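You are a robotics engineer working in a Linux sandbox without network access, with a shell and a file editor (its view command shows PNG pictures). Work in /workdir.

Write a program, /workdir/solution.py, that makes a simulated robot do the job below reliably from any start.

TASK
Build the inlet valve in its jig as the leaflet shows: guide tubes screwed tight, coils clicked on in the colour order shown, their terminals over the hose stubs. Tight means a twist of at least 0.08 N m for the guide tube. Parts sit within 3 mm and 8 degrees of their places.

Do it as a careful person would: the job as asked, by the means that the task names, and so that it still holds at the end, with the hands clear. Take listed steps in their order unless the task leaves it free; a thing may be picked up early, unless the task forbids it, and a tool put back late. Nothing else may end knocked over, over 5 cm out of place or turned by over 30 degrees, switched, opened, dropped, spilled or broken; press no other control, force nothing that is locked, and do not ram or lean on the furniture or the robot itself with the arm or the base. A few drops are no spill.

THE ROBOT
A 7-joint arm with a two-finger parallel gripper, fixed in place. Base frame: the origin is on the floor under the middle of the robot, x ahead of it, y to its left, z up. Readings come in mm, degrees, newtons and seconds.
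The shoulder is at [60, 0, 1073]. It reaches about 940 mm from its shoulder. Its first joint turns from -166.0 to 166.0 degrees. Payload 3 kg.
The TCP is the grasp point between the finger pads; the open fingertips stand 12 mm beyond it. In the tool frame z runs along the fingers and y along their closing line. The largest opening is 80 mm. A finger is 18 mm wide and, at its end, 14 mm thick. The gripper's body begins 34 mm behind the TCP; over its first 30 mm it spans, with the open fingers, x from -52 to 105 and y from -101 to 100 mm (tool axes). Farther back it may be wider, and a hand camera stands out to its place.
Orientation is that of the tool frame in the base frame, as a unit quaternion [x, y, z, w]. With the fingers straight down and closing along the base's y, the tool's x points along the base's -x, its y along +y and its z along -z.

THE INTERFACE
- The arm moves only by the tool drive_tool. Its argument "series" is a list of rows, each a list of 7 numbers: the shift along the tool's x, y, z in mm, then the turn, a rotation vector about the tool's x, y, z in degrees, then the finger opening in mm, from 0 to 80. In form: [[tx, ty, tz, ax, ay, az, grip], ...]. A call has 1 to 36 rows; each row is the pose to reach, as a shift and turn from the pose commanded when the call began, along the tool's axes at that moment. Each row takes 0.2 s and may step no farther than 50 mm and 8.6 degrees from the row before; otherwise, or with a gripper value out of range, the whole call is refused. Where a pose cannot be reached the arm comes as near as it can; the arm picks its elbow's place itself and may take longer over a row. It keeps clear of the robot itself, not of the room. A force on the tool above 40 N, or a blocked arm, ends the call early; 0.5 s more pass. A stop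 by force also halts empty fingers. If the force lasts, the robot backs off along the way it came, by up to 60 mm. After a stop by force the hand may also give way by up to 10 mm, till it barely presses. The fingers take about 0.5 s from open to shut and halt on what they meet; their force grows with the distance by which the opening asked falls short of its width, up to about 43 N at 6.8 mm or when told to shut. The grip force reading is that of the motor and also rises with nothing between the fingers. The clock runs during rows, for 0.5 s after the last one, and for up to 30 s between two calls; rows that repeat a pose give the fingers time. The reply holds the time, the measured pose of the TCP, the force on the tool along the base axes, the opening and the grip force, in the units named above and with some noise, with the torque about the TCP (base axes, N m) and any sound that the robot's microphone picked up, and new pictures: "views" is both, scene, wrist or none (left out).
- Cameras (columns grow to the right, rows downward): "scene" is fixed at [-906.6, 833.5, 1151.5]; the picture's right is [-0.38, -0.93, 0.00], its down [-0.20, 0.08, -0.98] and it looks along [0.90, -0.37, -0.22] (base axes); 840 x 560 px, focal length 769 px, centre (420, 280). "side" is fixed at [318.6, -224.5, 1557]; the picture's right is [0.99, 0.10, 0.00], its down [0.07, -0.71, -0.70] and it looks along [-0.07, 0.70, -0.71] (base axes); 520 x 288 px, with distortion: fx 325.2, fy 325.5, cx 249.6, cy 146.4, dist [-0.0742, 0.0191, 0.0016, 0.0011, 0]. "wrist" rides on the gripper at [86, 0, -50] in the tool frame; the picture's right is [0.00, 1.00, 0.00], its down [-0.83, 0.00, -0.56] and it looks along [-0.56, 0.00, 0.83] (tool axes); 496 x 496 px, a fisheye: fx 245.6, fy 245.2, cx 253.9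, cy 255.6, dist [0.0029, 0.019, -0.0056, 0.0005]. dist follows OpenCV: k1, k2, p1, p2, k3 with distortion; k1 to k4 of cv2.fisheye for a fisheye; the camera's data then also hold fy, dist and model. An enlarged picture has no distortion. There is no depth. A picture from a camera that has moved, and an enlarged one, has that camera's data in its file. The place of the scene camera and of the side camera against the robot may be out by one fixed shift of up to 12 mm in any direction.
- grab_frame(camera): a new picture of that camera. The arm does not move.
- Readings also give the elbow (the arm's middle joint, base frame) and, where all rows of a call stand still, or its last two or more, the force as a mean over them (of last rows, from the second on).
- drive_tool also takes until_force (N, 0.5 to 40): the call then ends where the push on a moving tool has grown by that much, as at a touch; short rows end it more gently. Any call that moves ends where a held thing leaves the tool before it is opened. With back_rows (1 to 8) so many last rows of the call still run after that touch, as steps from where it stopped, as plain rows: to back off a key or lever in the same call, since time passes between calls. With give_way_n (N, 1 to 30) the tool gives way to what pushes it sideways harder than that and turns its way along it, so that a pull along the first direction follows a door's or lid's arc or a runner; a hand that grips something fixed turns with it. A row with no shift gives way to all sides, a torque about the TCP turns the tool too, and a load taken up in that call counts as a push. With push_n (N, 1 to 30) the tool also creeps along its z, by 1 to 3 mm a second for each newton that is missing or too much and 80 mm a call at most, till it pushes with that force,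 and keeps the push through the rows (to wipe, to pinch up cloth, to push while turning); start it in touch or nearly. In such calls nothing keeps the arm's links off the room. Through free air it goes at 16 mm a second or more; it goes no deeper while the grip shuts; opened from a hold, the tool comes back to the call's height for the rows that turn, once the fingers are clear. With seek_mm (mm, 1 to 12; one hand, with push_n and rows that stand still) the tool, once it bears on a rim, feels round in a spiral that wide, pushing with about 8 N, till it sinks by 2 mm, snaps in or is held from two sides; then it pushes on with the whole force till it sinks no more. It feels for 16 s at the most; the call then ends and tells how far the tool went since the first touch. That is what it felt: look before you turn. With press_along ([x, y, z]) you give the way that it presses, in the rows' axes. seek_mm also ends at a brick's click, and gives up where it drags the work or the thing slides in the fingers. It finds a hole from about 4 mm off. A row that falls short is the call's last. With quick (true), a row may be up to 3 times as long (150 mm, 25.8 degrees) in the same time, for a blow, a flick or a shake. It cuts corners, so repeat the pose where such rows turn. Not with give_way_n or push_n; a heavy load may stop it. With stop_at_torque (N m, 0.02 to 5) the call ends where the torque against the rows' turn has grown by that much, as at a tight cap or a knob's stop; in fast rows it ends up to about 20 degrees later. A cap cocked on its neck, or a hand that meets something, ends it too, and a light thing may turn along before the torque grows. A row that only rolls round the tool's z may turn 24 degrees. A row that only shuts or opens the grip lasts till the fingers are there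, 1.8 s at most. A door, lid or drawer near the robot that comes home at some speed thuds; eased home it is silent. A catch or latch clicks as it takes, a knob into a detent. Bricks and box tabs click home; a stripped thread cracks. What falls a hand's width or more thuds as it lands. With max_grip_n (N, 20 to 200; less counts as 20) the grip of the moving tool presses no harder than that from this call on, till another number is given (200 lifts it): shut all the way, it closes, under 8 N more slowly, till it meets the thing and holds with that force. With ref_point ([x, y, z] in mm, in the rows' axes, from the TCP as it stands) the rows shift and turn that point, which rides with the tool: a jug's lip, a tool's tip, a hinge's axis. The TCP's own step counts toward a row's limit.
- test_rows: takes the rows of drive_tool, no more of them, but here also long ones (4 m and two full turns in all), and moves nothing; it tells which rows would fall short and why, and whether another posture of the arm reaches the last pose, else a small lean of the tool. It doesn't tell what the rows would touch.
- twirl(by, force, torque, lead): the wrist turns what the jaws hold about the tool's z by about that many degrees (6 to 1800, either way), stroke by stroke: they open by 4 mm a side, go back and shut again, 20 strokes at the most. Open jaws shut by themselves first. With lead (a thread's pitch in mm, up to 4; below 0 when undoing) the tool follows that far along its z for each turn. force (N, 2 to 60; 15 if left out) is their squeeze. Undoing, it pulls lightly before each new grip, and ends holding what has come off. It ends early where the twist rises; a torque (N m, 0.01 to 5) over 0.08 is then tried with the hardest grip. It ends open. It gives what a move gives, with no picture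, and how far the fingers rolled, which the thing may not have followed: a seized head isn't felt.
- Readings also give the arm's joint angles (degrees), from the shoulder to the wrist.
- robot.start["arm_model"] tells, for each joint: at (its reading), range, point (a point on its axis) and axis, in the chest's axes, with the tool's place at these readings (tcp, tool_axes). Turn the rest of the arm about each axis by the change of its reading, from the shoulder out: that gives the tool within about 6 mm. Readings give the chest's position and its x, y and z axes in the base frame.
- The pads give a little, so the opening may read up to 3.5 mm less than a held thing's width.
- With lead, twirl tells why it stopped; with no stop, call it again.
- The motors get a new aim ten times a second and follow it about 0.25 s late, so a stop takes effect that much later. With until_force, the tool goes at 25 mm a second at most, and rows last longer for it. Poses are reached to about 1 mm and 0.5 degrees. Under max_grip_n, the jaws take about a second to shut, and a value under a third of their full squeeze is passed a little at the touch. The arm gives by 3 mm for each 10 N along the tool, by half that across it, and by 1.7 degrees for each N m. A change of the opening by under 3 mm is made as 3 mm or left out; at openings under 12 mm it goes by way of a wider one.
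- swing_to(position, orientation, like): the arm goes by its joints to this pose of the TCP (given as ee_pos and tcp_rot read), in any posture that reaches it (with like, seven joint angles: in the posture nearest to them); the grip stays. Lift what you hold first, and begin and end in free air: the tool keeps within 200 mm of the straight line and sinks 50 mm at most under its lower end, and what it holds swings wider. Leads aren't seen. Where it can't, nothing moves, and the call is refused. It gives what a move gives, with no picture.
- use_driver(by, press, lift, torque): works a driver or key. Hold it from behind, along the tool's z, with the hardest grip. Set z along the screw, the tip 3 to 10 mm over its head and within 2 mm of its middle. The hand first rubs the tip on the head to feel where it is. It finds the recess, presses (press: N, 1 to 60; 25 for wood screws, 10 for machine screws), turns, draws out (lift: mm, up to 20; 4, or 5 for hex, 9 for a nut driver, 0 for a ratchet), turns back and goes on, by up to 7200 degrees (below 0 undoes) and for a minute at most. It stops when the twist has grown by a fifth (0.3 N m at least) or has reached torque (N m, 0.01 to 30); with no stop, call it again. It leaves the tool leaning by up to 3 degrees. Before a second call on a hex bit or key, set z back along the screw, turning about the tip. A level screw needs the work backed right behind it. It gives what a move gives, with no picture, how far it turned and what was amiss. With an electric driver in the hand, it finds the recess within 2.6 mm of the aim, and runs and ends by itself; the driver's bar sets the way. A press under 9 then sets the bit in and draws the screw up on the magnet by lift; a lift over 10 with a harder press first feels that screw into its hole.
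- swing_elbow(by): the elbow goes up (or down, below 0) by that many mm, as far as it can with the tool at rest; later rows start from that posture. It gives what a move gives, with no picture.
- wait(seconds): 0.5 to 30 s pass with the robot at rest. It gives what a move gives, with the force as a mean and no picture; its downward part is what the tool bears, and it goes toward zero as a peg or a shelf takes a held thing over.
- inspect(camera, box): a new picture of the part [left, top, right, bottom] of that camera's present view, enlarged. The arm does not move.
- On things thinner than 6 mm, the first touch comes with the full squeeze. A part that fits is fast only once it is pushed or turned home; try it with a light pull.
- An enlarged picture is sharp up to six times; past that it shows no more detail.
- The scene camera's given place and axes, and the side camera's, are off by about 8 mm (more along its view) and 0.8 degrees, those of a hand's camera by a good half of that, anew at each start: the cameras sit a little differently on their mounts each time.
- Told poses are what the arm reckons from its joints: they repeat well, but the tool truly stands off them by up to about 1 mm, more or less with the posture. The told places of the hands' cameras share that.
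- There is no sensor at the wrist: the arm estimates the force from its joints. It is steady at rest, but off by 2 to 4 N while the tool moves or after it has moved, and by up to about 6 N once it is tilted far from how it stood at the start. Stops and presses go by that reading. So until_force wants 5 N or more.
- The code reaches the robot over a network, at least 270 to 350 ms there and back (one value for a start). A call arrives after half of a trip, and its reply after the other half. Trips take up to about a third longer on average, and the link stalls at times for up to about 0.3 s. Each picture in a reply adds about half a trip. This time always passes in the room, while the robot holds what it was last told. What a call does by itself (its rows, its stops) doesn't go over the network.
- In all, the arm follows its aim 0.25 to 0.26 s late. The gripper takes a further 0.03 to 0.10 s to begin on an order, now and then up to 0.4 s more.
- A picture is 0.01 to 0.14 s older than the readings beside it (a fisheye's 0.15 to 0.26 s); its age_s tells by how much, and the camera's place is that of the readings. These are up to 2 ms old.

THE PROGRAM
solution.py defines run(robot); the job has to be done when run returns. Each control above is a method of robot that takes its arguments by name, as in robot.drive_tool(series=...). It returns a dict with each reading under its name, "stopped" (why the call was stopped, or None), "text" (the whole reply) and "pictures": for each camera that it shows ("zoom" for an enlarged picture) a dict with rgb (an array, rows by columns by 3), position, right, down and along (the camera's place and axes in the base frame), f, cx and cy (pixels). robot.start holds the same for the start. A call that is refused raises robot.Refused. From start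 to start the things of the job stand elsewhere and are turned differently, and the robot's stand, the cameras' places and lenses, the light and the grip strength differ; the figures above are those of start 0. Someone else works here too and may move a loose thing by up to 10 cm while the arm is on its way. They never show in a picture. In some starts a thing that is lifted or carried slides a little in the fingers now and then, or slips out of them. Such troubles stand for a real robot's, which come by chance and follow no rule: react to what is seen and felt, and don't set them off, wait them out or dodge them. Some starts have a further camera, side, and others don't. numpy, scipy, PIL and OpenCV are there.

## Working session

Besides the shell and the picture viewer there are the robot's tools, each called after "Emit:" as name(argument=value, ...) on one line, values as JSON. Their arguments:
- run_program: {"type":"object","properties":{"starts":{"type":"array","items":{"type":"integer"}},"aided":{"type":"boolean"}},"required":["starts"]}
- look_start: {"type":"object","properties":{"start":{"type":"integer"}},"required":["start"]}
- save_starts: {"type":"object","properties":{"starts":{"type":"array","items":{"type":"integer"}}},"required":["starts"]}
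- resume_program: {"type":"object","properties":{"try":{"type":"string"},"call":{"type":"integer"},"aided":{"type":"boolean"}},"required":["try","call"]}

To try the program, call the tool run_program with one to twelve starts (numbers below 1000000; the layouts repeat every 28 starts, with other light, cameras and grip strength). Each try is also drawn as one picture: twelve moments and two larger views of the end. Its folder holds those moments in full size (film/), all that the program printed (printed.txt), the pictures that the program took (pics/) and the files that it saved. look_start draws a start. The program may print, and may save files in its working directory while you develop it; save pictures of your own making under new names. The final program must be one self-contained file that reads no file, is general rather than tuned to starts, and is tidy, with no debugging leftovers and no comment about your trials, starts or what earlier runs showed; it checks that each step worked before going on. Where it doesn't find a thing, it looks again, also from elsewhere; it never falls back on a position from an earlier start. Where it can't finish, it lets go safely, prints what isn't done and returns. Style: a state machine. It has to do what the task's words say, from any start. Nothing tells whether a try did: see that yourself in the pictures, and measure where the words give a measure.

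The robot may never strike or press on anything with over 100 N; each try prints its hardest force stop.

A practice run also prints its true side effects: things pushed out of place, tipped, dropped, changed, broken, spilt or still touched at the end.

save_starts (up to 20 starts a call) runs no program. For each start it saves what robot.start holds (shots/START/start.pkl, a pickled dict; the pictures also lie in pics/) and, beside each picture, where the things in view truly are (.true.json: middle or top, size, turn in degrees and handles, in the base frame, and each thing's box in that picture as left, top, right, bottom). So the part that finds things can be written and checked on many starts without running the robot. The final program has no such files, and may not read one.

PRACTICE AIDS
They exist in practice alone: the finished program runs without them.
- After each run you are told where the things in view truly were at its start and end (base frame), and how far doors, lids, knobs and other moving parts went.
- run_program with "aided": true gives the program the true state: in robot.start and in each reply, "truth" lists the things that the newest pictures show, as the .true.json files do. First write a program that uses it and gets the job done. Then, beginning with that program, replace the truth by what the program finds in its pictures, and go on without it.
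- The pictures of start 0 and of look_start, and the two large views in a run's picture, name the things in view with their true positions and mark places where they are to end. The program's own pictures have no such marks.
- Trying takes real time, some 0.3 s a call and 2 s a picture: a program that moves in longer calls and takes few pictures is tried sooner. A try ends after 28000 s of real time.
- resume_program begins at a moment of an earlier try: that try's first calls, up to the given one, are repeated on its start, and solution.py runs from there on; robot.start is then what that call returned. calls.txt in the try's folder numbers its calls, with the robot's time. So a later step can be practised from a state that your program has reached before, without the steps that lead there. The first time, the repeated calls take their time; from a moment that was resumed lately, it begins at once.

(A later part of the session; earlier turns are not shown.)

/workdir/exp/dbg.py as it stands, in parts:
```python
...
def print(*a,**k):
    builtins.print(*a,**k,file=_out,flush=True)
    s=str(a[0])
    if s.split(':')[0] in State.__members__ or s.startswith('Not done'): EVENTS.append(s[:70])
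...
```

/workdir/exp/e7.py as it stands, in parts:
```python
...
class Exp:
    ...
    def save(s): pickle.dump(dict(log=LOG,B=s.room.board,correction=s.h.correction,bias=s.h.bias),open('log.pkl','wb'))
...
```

Emit:
run_program(starts=[244,249,250,251])

```text
start 244: the program ran to its end; ended at 1843 s after 890 calls; force stops 0; side effects: none; picture: runs/041_start244/film.png
truly, at the start (base frame, mm): diaphragm middle [337.0, 591.0, 764.0], turned -14.0 degrees; plunger middle [218.0, 426.0, 745.0], turned 138.0 degrees; diaphragm middle [121.0, 680.0, 764.0], turned -7.0 degrees; plunger middle [391.0, 637.0, 768.0], turned -82.0 degrees; diaphragm middle [76.0, 755.0, 764.0], turned -45.0 degrees; plunger middle [244.0, 778.0, 768.0], turned 16.0 degrees; inlet strainer middle [230.0, 711.0, 767.0], turned 11.0 degrees; guide tube middle [621.0, 405.0, 767.0], turned -25.0 degrees; red coil middle [533.0, 418.0, 769.0], turned -44.0 degrees; guide tube middle [307.0, 384.0, 767.0], turned -84.0 degrees; blue coil middle [413.0, 279.0, 769.0], turned -135.0 degrees; guide tube middle [310.0, 313.0, 753.0], turned -81.0 degrees; green coil middle [573.0, 343.0, 769.0], turned 63.0 degrees; inlet valve body middle [312.0, 524.0, 778.0], turned -45.0 degrees; inlet valve board middle [318.0, 530.0, 751.0], turned -45.0 degrees
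truly, at the end (base frame, mm): diaphragm middle [300.0, 548.0, 786.0], turned -16.0 degrees; plunger middle [371.0, 478.0, 802.0], turned -45.0 degrees; diaphragm middle [336.0, 513.0, 786.0], turned -15.0 degrees; plunger middle [301.0, 549.0, 802.0], turned -50.0 degrees; diaphragm middle [371.0, 478.0, 786.0], turned -36.0 degrees; plunger middle [336.0, 513.0, 802.0], turned 14.0 degrees; inlet strainer middle [265.0, 583.0, 801.0], turned -46.0 degrees; guide tube middle [336.0, 513.0, 808.0], turned -154.0 degrees; red coil middle [295.0, 543.0, 816.0], turned -45.0 degrees; guide tube middle [301.0, 548.0, 808.0], turned -128.0 degrees; blue coil middle [331.0, 507.0, 816.0], turned -45.0 degrees; guide tube middle [371.0, 477.0, 808.0], turned 9.0 degrees; green coil middle [366.0, 472.0, 816.0], turned -45.0 degrees; inlet valve body middle [312.0, 524.0, 778.0], turned -45.0 degrees; inlet valve board middle [318.0, 531.0, 751.0], turned -45.0 degrees; inlet valve leaflet middle [538.0, 732.0, 873.0], turned -61.0 degrees
truly, parts that move: orange gun brake knob turns from 0 (shut) to 180 (open) degrees: 0 at the start, 0 to 0 on the way, 0 at the end
RESTAGE: the arm finds no clear way
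RESTAGE: the arm finds no clear way
RESTAGE: the arm finds no clear way
RESTAGE: the arm finds no clear way
The inlet valve is built.

start 249: the program ran to its end; ended at 1794 s after 856 calls; force stops 0; side effects: none; picture: runs/041_start249/film.png
truly, at the start (base frame, mm): diaphragm middle [320.0, 619.0, 764.0], turned -139.0 degrees; plunger middle [68.0, 750.0, 768.0], turned -39.0 degrees; diaphragm middle [43.0, 534.0, 755.0], turned -115.0 degrees; plunger middle [122.0, 810.0, 768.0], turned 19.0 degrees; diaphragm middle [-137.0, 708.0, 750.0], turned 12.0 degrees; plunger middle [12.0, 634.0, 768.0], turned 142.0 degrees; inlet strainer middle [51.0, 595.0, 767.0], turned 164.0 degrees; guide tube middle [309.0, 503.0, 767.0], turned -3.0 degrees; red coil middle [278.0, 368.0, 769.0], turned -144.0 degrees; guide tube middle [170.0, 453.0, 767.0], turned -113.0 degrees; blue coil middle [389.0, 519.0, 769.0], turned -161.0 degrees; guide tube middle [344.0, 323.0, 758.0], turned -18.0 degrees; green coil middle [137.0, 728.0, 769.0], turned 17.0 degrees; inlet valve body middle [135.0, 630.0, 778.0], turned -45.0 degrees; inlet valve board middle [141.0, 636.0, 751.0], turned -45.0 degrees
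truly, at the end (base frame, mm): diaphragm middle [124.0, 654.0, 786.0], turned -122.0 degrees; diaphragm middle [194.0, 583.0, 786.0], turned 2.0 degrees; diaphragm middle [159.0, 619.0, 786.0], turned -33.0 degrees; inlet strainer middle [88.0, 689.0, 801.0], turned 135.0 degrees; guide tube middle [159.0, 618.0, 808.0], turned -155.0 degrees; red coil middle [118.0, 648.0, 816.0], turned -45.0 degrees; guide tube middle [124.0, 654.0, 808.0], turned -119.0 degrees; blue coil middle [154.0, 613.0, 816.0], turned -46.0 degrees; guide tube middle [194.0, 583.0, 808.0], turned -131.0 degrees; green coil middle [189.0, 578.0, 816.0], turned -45.0 degrees; inlet valve body middle [135.0, 630.0, 778.0], turned -45.0 degrees; inlet valve board middle [141.0, 637.0, 751.0], turned -45.0 degrees; inlet valve leaflet middle [373.0, 818.0, 873.0], turned -42.0 degrees
truly, parts that move: orange gun brake knob turns from 0 (shut) to 180 (open) degrees: 0 at the start, 0 to 0 on the way, 0 at the end; orange gun hub turns from 0 (shut) to 360 (open) degrees: -0 at the start, -0 to -0 on the way, -0 at the end
The inlet valve is built.

start 250: the program ran to its end; ended at 1915 s after 901 calls; force stops 0; side effects: none; picture: runs/041_start250/film.png
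truly, at the start (base frame, mm): diaphragm middle [152.0, 415.0, 750.0], turned 136.0 degrees; plunger middle [252.0, 598.0, 768.0], turned -170.0 degrees; diaphragm middle [112.0, 835.0, 754.0], turned -69.0 degrees; plunger middle [164.0, 475.0, 768.0], turned -153.0 degrees; diaphragm middle [67.0, 542.0, 764.0], turned -163.0 degrees; plunger middle [276.0, 585.0, 768.0], turned 155.0 degrees; inlet strainer middle [258.0, 357.0, 767.0], turned -32.0 degrees; guide tube middle [404.0, 504.0, 767.0], turned 78.0 degrees; red coil middle [521.0, 295.0, 769.0], turned 19.0 degrees; guide tube middle [544.0, 218.0, 753.0], turned -30.0 degrees; blue coil middle [379.0, 176.0, 755.0], turned -5.0 degrees; guide tube middle [640.0, 320.0, 753.0], turned -98.0 degrees; green coil middle [592.0, 433.0, 756.0], turned 89.0 degrees; inlet valve body middle [277.0, 489.0, 778.0], turned -45.0 degrees; inlet valve board middle [283.0, 495.0, 751.0], turned -45.0 degrees
truly, at the end (base frame, mm): diaphragm middle [265.0, 513.0, 786.0], turned 102.0 degrees; plunger middle [301.0, 478.0, 802.0], turned -165.0 degrees; diaphragm middle [335.0, 443.0, 786.0], turned 150.0 degrees; plunger middle [335.0, 443.0, 802.0], turned 176.0 degrees; diaphragm middle [301.0, 478.0, 786.0], turned 166.0 degrees; plunger middle [265.0, 513.0, 802.0], turned 141.0 degrees; inlet strainer middle [230.0, 548.0, 801.0], turned -45.0 degrees; guide tube middle [265.0, 513.0, 808.0], turned 75.0 degrees; red coil middle [259.0, 508.0, 816.0], turned -45.0 degrees; guide tube middle [300.0, 478.0, 808.0], turned -68.0 degrees; blue coil middle [295.0, 472.0, 816.0], turned -45.0 degrees; guide tube middle [336.0, 442.0, 808.0], turned -28.0 degrees; green coil middle [330.0, 437.0, 816.0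], turned -45.0 degrees; inlet valve body middle [276.0, 489.0, 778.0], turned -45.0 degrees; inlet valve board middle [283.0, 495.0, 751.0], turned -45.0 degrees; inlet valve leaflet middle [451.0, 742.0, 873.0], turned -45.0 degrees
truly, parts that move: orange gun brake knob turns from 0 (shut) to 180 (open) degrees: 0 at the start, 0 to 0 on the way, 0 at the end; orange gun hub turns from 0 (shut) to 360 (open) degrees: -0 at the start, -0 to -0 on the way, -0 at the end; clear tape end turns from 0 (shut) to 140 (open) degrees: 0 at the start, 0 to 0 on the way, 0 at the end
GRASP: the part slipped out of the fingers
RESTAGE: the part slipped out of the fingers
The inlet valve is built.

start 251: the program ran to its end; ended at 1855 s after 866 calls; force stops 0; side effects: none; picture: runs/041_start251/film.png
truly, at the start (base frame, mm): diaphragm middle [491.0, 194.0, 764.0], turned 118.0 degrees; plunger middle [373.0, 233.0, 768.0], turned 39.0 degrees; diaphragm middle [462.0, 512.0, 764.0], turned 147.0 degrees; plunger middle [649.0, 582.0, 745.0], turned 42.0 degrees; diaphragm middle [625.0, 416.0, 764.0], turned -10.0 degrees; plunger middle [574.0, 358.0, 768.0], turned -32.0 degrees; inlet strainer middle [355.0, 600.0, 753.0], turned -145.0 degrees; guide tube middle [386.0, 311.0, 767.0], turned -145.0 degrees; red coil middle [600.0, 292.0, 769.0], turned -102.0 degrees; guide tube middle [528.0, 133.0, 767.0], turned 48.0 degrees; blue coil middle [598.0, 164.0, 769.0], turned 69.0 degrees; guide tube middle [327.0, 86.0, 753.0], turned 64.0 degrees; green coil middle [447.0, 110.0, 769.0], turned -107.0 degrees; inlet valve body middle [491.0, 350.0, 778.0], turned -90.0 degrees; inlet valve board middle [500.0, 350.0,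 751.0], turned -90.0 degrees
truly, at the end (base frame, mm): diaphragm middle [500.0, 326.0, 786.0], turned 117.0 degrees; plunger middle [500.0, 326.0, 802.0], turned 42.0 degrees; diaphragm middle [500.0, 276.0, 786.0], turned 112.0 degrees; diaphragm middle [500.0, 375.0, 786.0], turned -35.0 degrees; inlet strainer middle [500.0, 425.0, 801.0], turned 89.0 degrees; guide tube middle [500.0, 375.0, 808.0], turned 176.0 degrees; red coil middle [492.0, 375.0, 816.0], turned -90.0 degrees; guide tube middle [500.0, 325.0, 808.0], turned -164.0 degrees; blue coil middle [492.0, 325.0, 816.0], turned -90.0 degrees; guide tube middle [500.0, 275.0, 808.0], turned 61.0 degrees; green coil middle [492.0, 275.0, 816.0], turned -91.0 degrees; inlet valve body middle [491.0, 350.0, 778.0], turned -90.0 degrees; inlet valve board middle [500.0, 350.0, 751.0], turned -90.0 degrees; inlet valve leaflet middle [765.0, 341.0, 873.0], turned -93.0 degrees
truly, parts that move: orange gun brake knob turns from 0 (shut) to 180 (open) degrees: 0 at the start, 0 to 0 on the way, 0 at the end; orange gun hub turns from 0 (shut) to 360 (open) degrees: -0 at the start, -0 to -0 on the way, -0 at the end
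GRASP: the diaphragm isn't where it was
The inlet valve is built.
```

```bash
cd /workdir; cat > tmp/plung.py <<'E'
import glob,os,re
from PIL import Image, ImageDraw
runs=sorted(d for p in ('035','036','039','040','041') for d in glob.glob(f'runs/{p}_*'))
S=200
for half in (0,1):
    W=Image.new('RGB',(9*S,5*S))
    for r,d in enumerate(runs[half*14:half*14+14]):
        calls=[l.split() for l in open(d+'/calls.txt') if l.strip()]
        zooms=sorted(glob.glob(d+'/pics/*_zoom.png'),key=lambda f:int(os.path.basename(f).split('_')[0]))
        n=0; marks=[]; last=-999
        for c in calls:
            if c[3]=='inspect': n+=1
            if c[3]=='twirl':
                if float(c[1])-last>100: marks.append(n)
                last=float(c[1])
        assert n==len(zooms),(d,n,len(zooms))
        assert len(marks)==3,(d,marks)
        for k,m in enumerate(marks):
            im=Image.open(zooms[m-2]).convert('RGB'); w=im.size[0]
            im=im.crop((int(w*.2),int(w*.25),int(w*.8),int(w*.85))).resize((S,S)).point(lambda v:int(255*(v/255)**.7))
            ImageDraw.Draw(im).text((3,3),f'{d[-3:]} s{k+1}',fill=(255,255,0))
            i=r*3+k; W.paste(im,(i%9*S,i//9*S))
    W.save(f'tmp/plung{half}.png')
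E
python3 tmp/plung.py; cat runs/0{35,36,39,40,41}_*/printed.txt | sort | uniq -c | sort -rn; grep -l "slipped out" runs/0{35,36,39,40,41}_*/printed.txt; echo; grep -l "slid too" runs/0{35,36,39,40,41}_*/printed.txt
```

```text
     28 The inlet valve is built.
      5 INSERT: the part slipped out of the fingers
      4 RESTAGE: the arm finds no clear way
      3 INSERT: the guide tube has slid too far in the fingers
      3 GRASP: the part slipped out of the fingers
      3 GRASP: the diaphragm isn't where it was
      2 Setting down: there is no place to set the plunger down
      2 RESTAGE: the part slipped out of the fingers
      2 INSERT: the plunger has slid too far in the fingers
      2 CLEAR: the fingers didn't close on the coil as they should
      1 VERIFY: the valve body isn't where it was
      1 VERIFY: the guide tube on seat 1 doesn't sit right
      1 RECHECK: the valve body isn't where it was
      1 GRASP: the fingers didn't close on the strainer as they should
      1 GRASP: the fingers didn't close on the diaphragm as they should
runs/035_start205/printed.txt
runs/035_start207/printed.txt
runs/035_start211/printed.txt
runs/036_start214/printed.txt
runs/036_start217/printed.txt
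runs/040_start231/printed.txt
runs/041_start250/printed.txt

runs/035_start206/printed.txt
runs/035_start211/printed.txt
runs/040_start236/printed.txt
runs/040_start237/printed.txt
```

View /workdir/tmp/plung0.png

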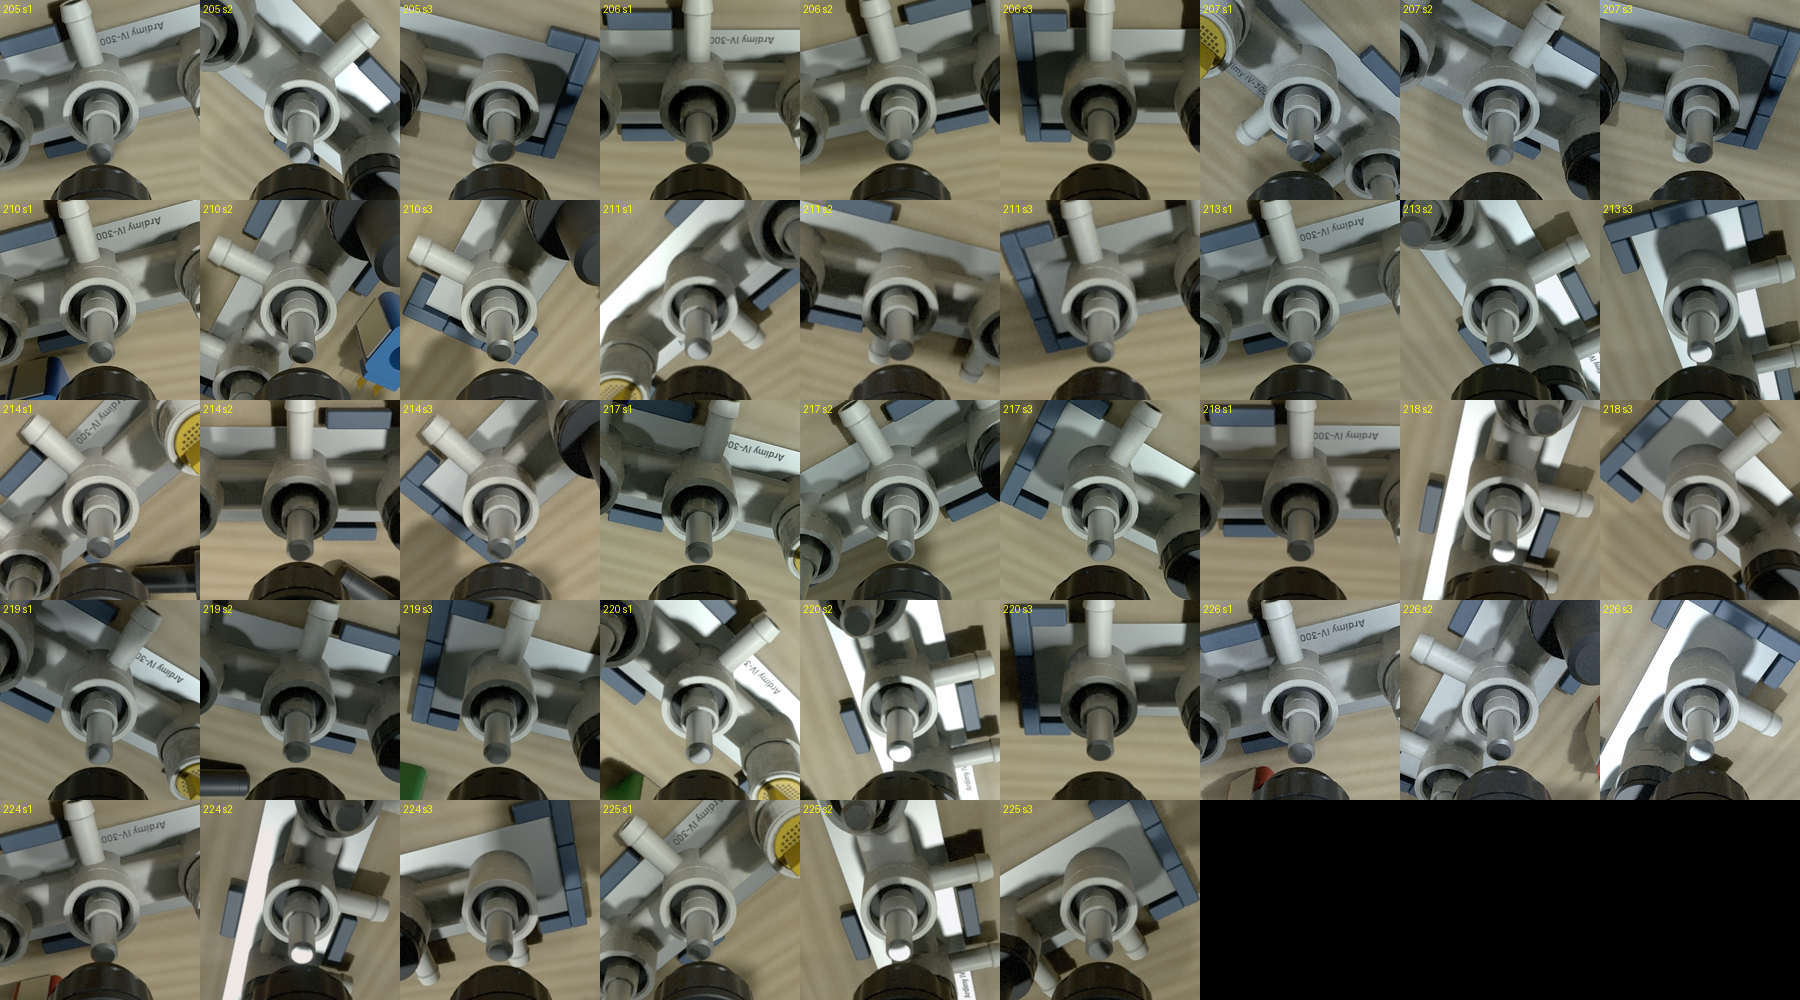

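View /workdir/tmp/plung1.png

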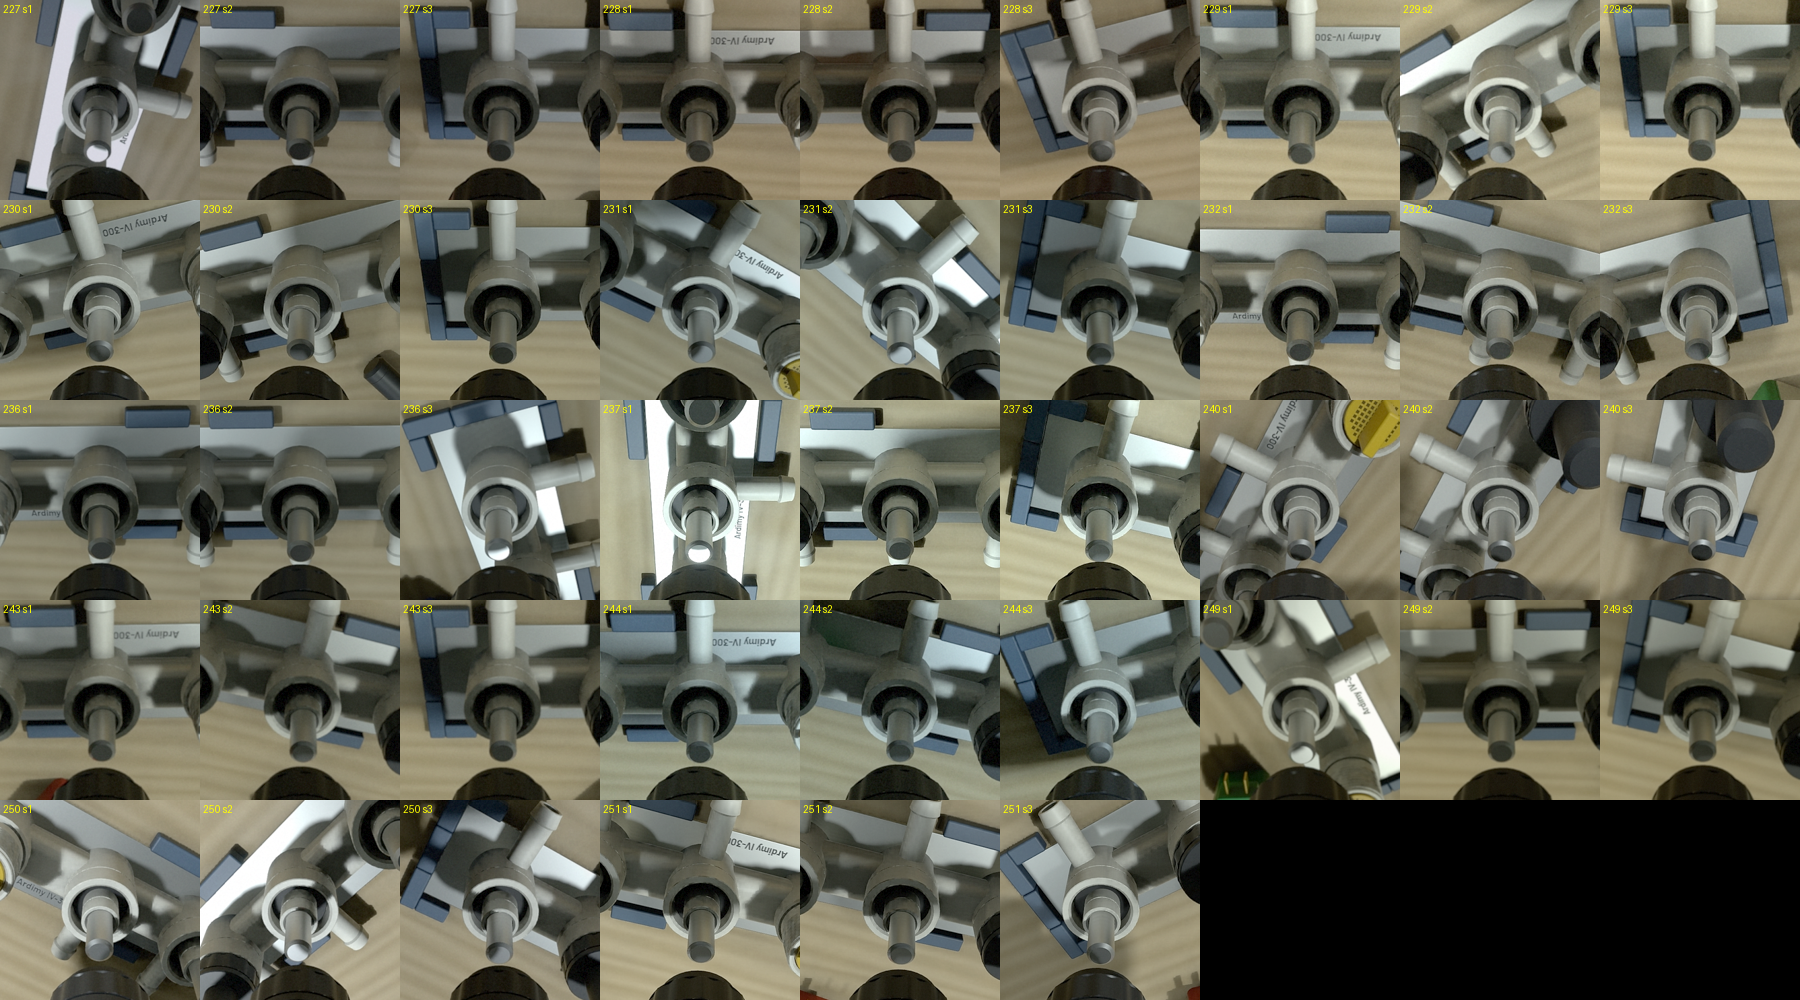

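```bash
cd /workdir; for d in runs/0{35,36,39,40,41}_*; do cmp -s $d/solution.py solution.py && echo same || echo DIFF; done | sort | uniq -c; grep -niE "truth|pickle|open\(|imread|imwrite|np\.(load|save)|debug|todo|trial|earlier run|time\.sleep" solution.py; grep -n "print(" solution.py; grep -nE "^\s*#" solution.py | grep -v -- "-----" ; awk 'length>120' solution.py | wc -l; python3 -c "import solution; print(callable(solution.run))"
```

```text
     28 same
2264:                print(f"Setting down: {trouble}")
2406:                print(f"{state.name}: {trouble}")
2661:        print(f"Not done: {lack}")
2663:        print("The inlet valve is built.")
20:# Poses
102:# Shapes
195:# Pictures and model fitting
463:# The arm's kinematics
542:# The things of the job. The board's frame has its origin in the middle of its top, x away from the inlet and y away
543:# from the hose stubs; the valve body shares it. A part's frame has its origin under its middle and z up when fitted.
589:# Finding the board
700:# Clearances
814:# The robot
949:# The kinds of parts and the ways to hold them
1184:# Planning
1600:# Recognising parts
1840:# Looking about
2085:# Handling parts
2362:# The state machine
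0
True
```

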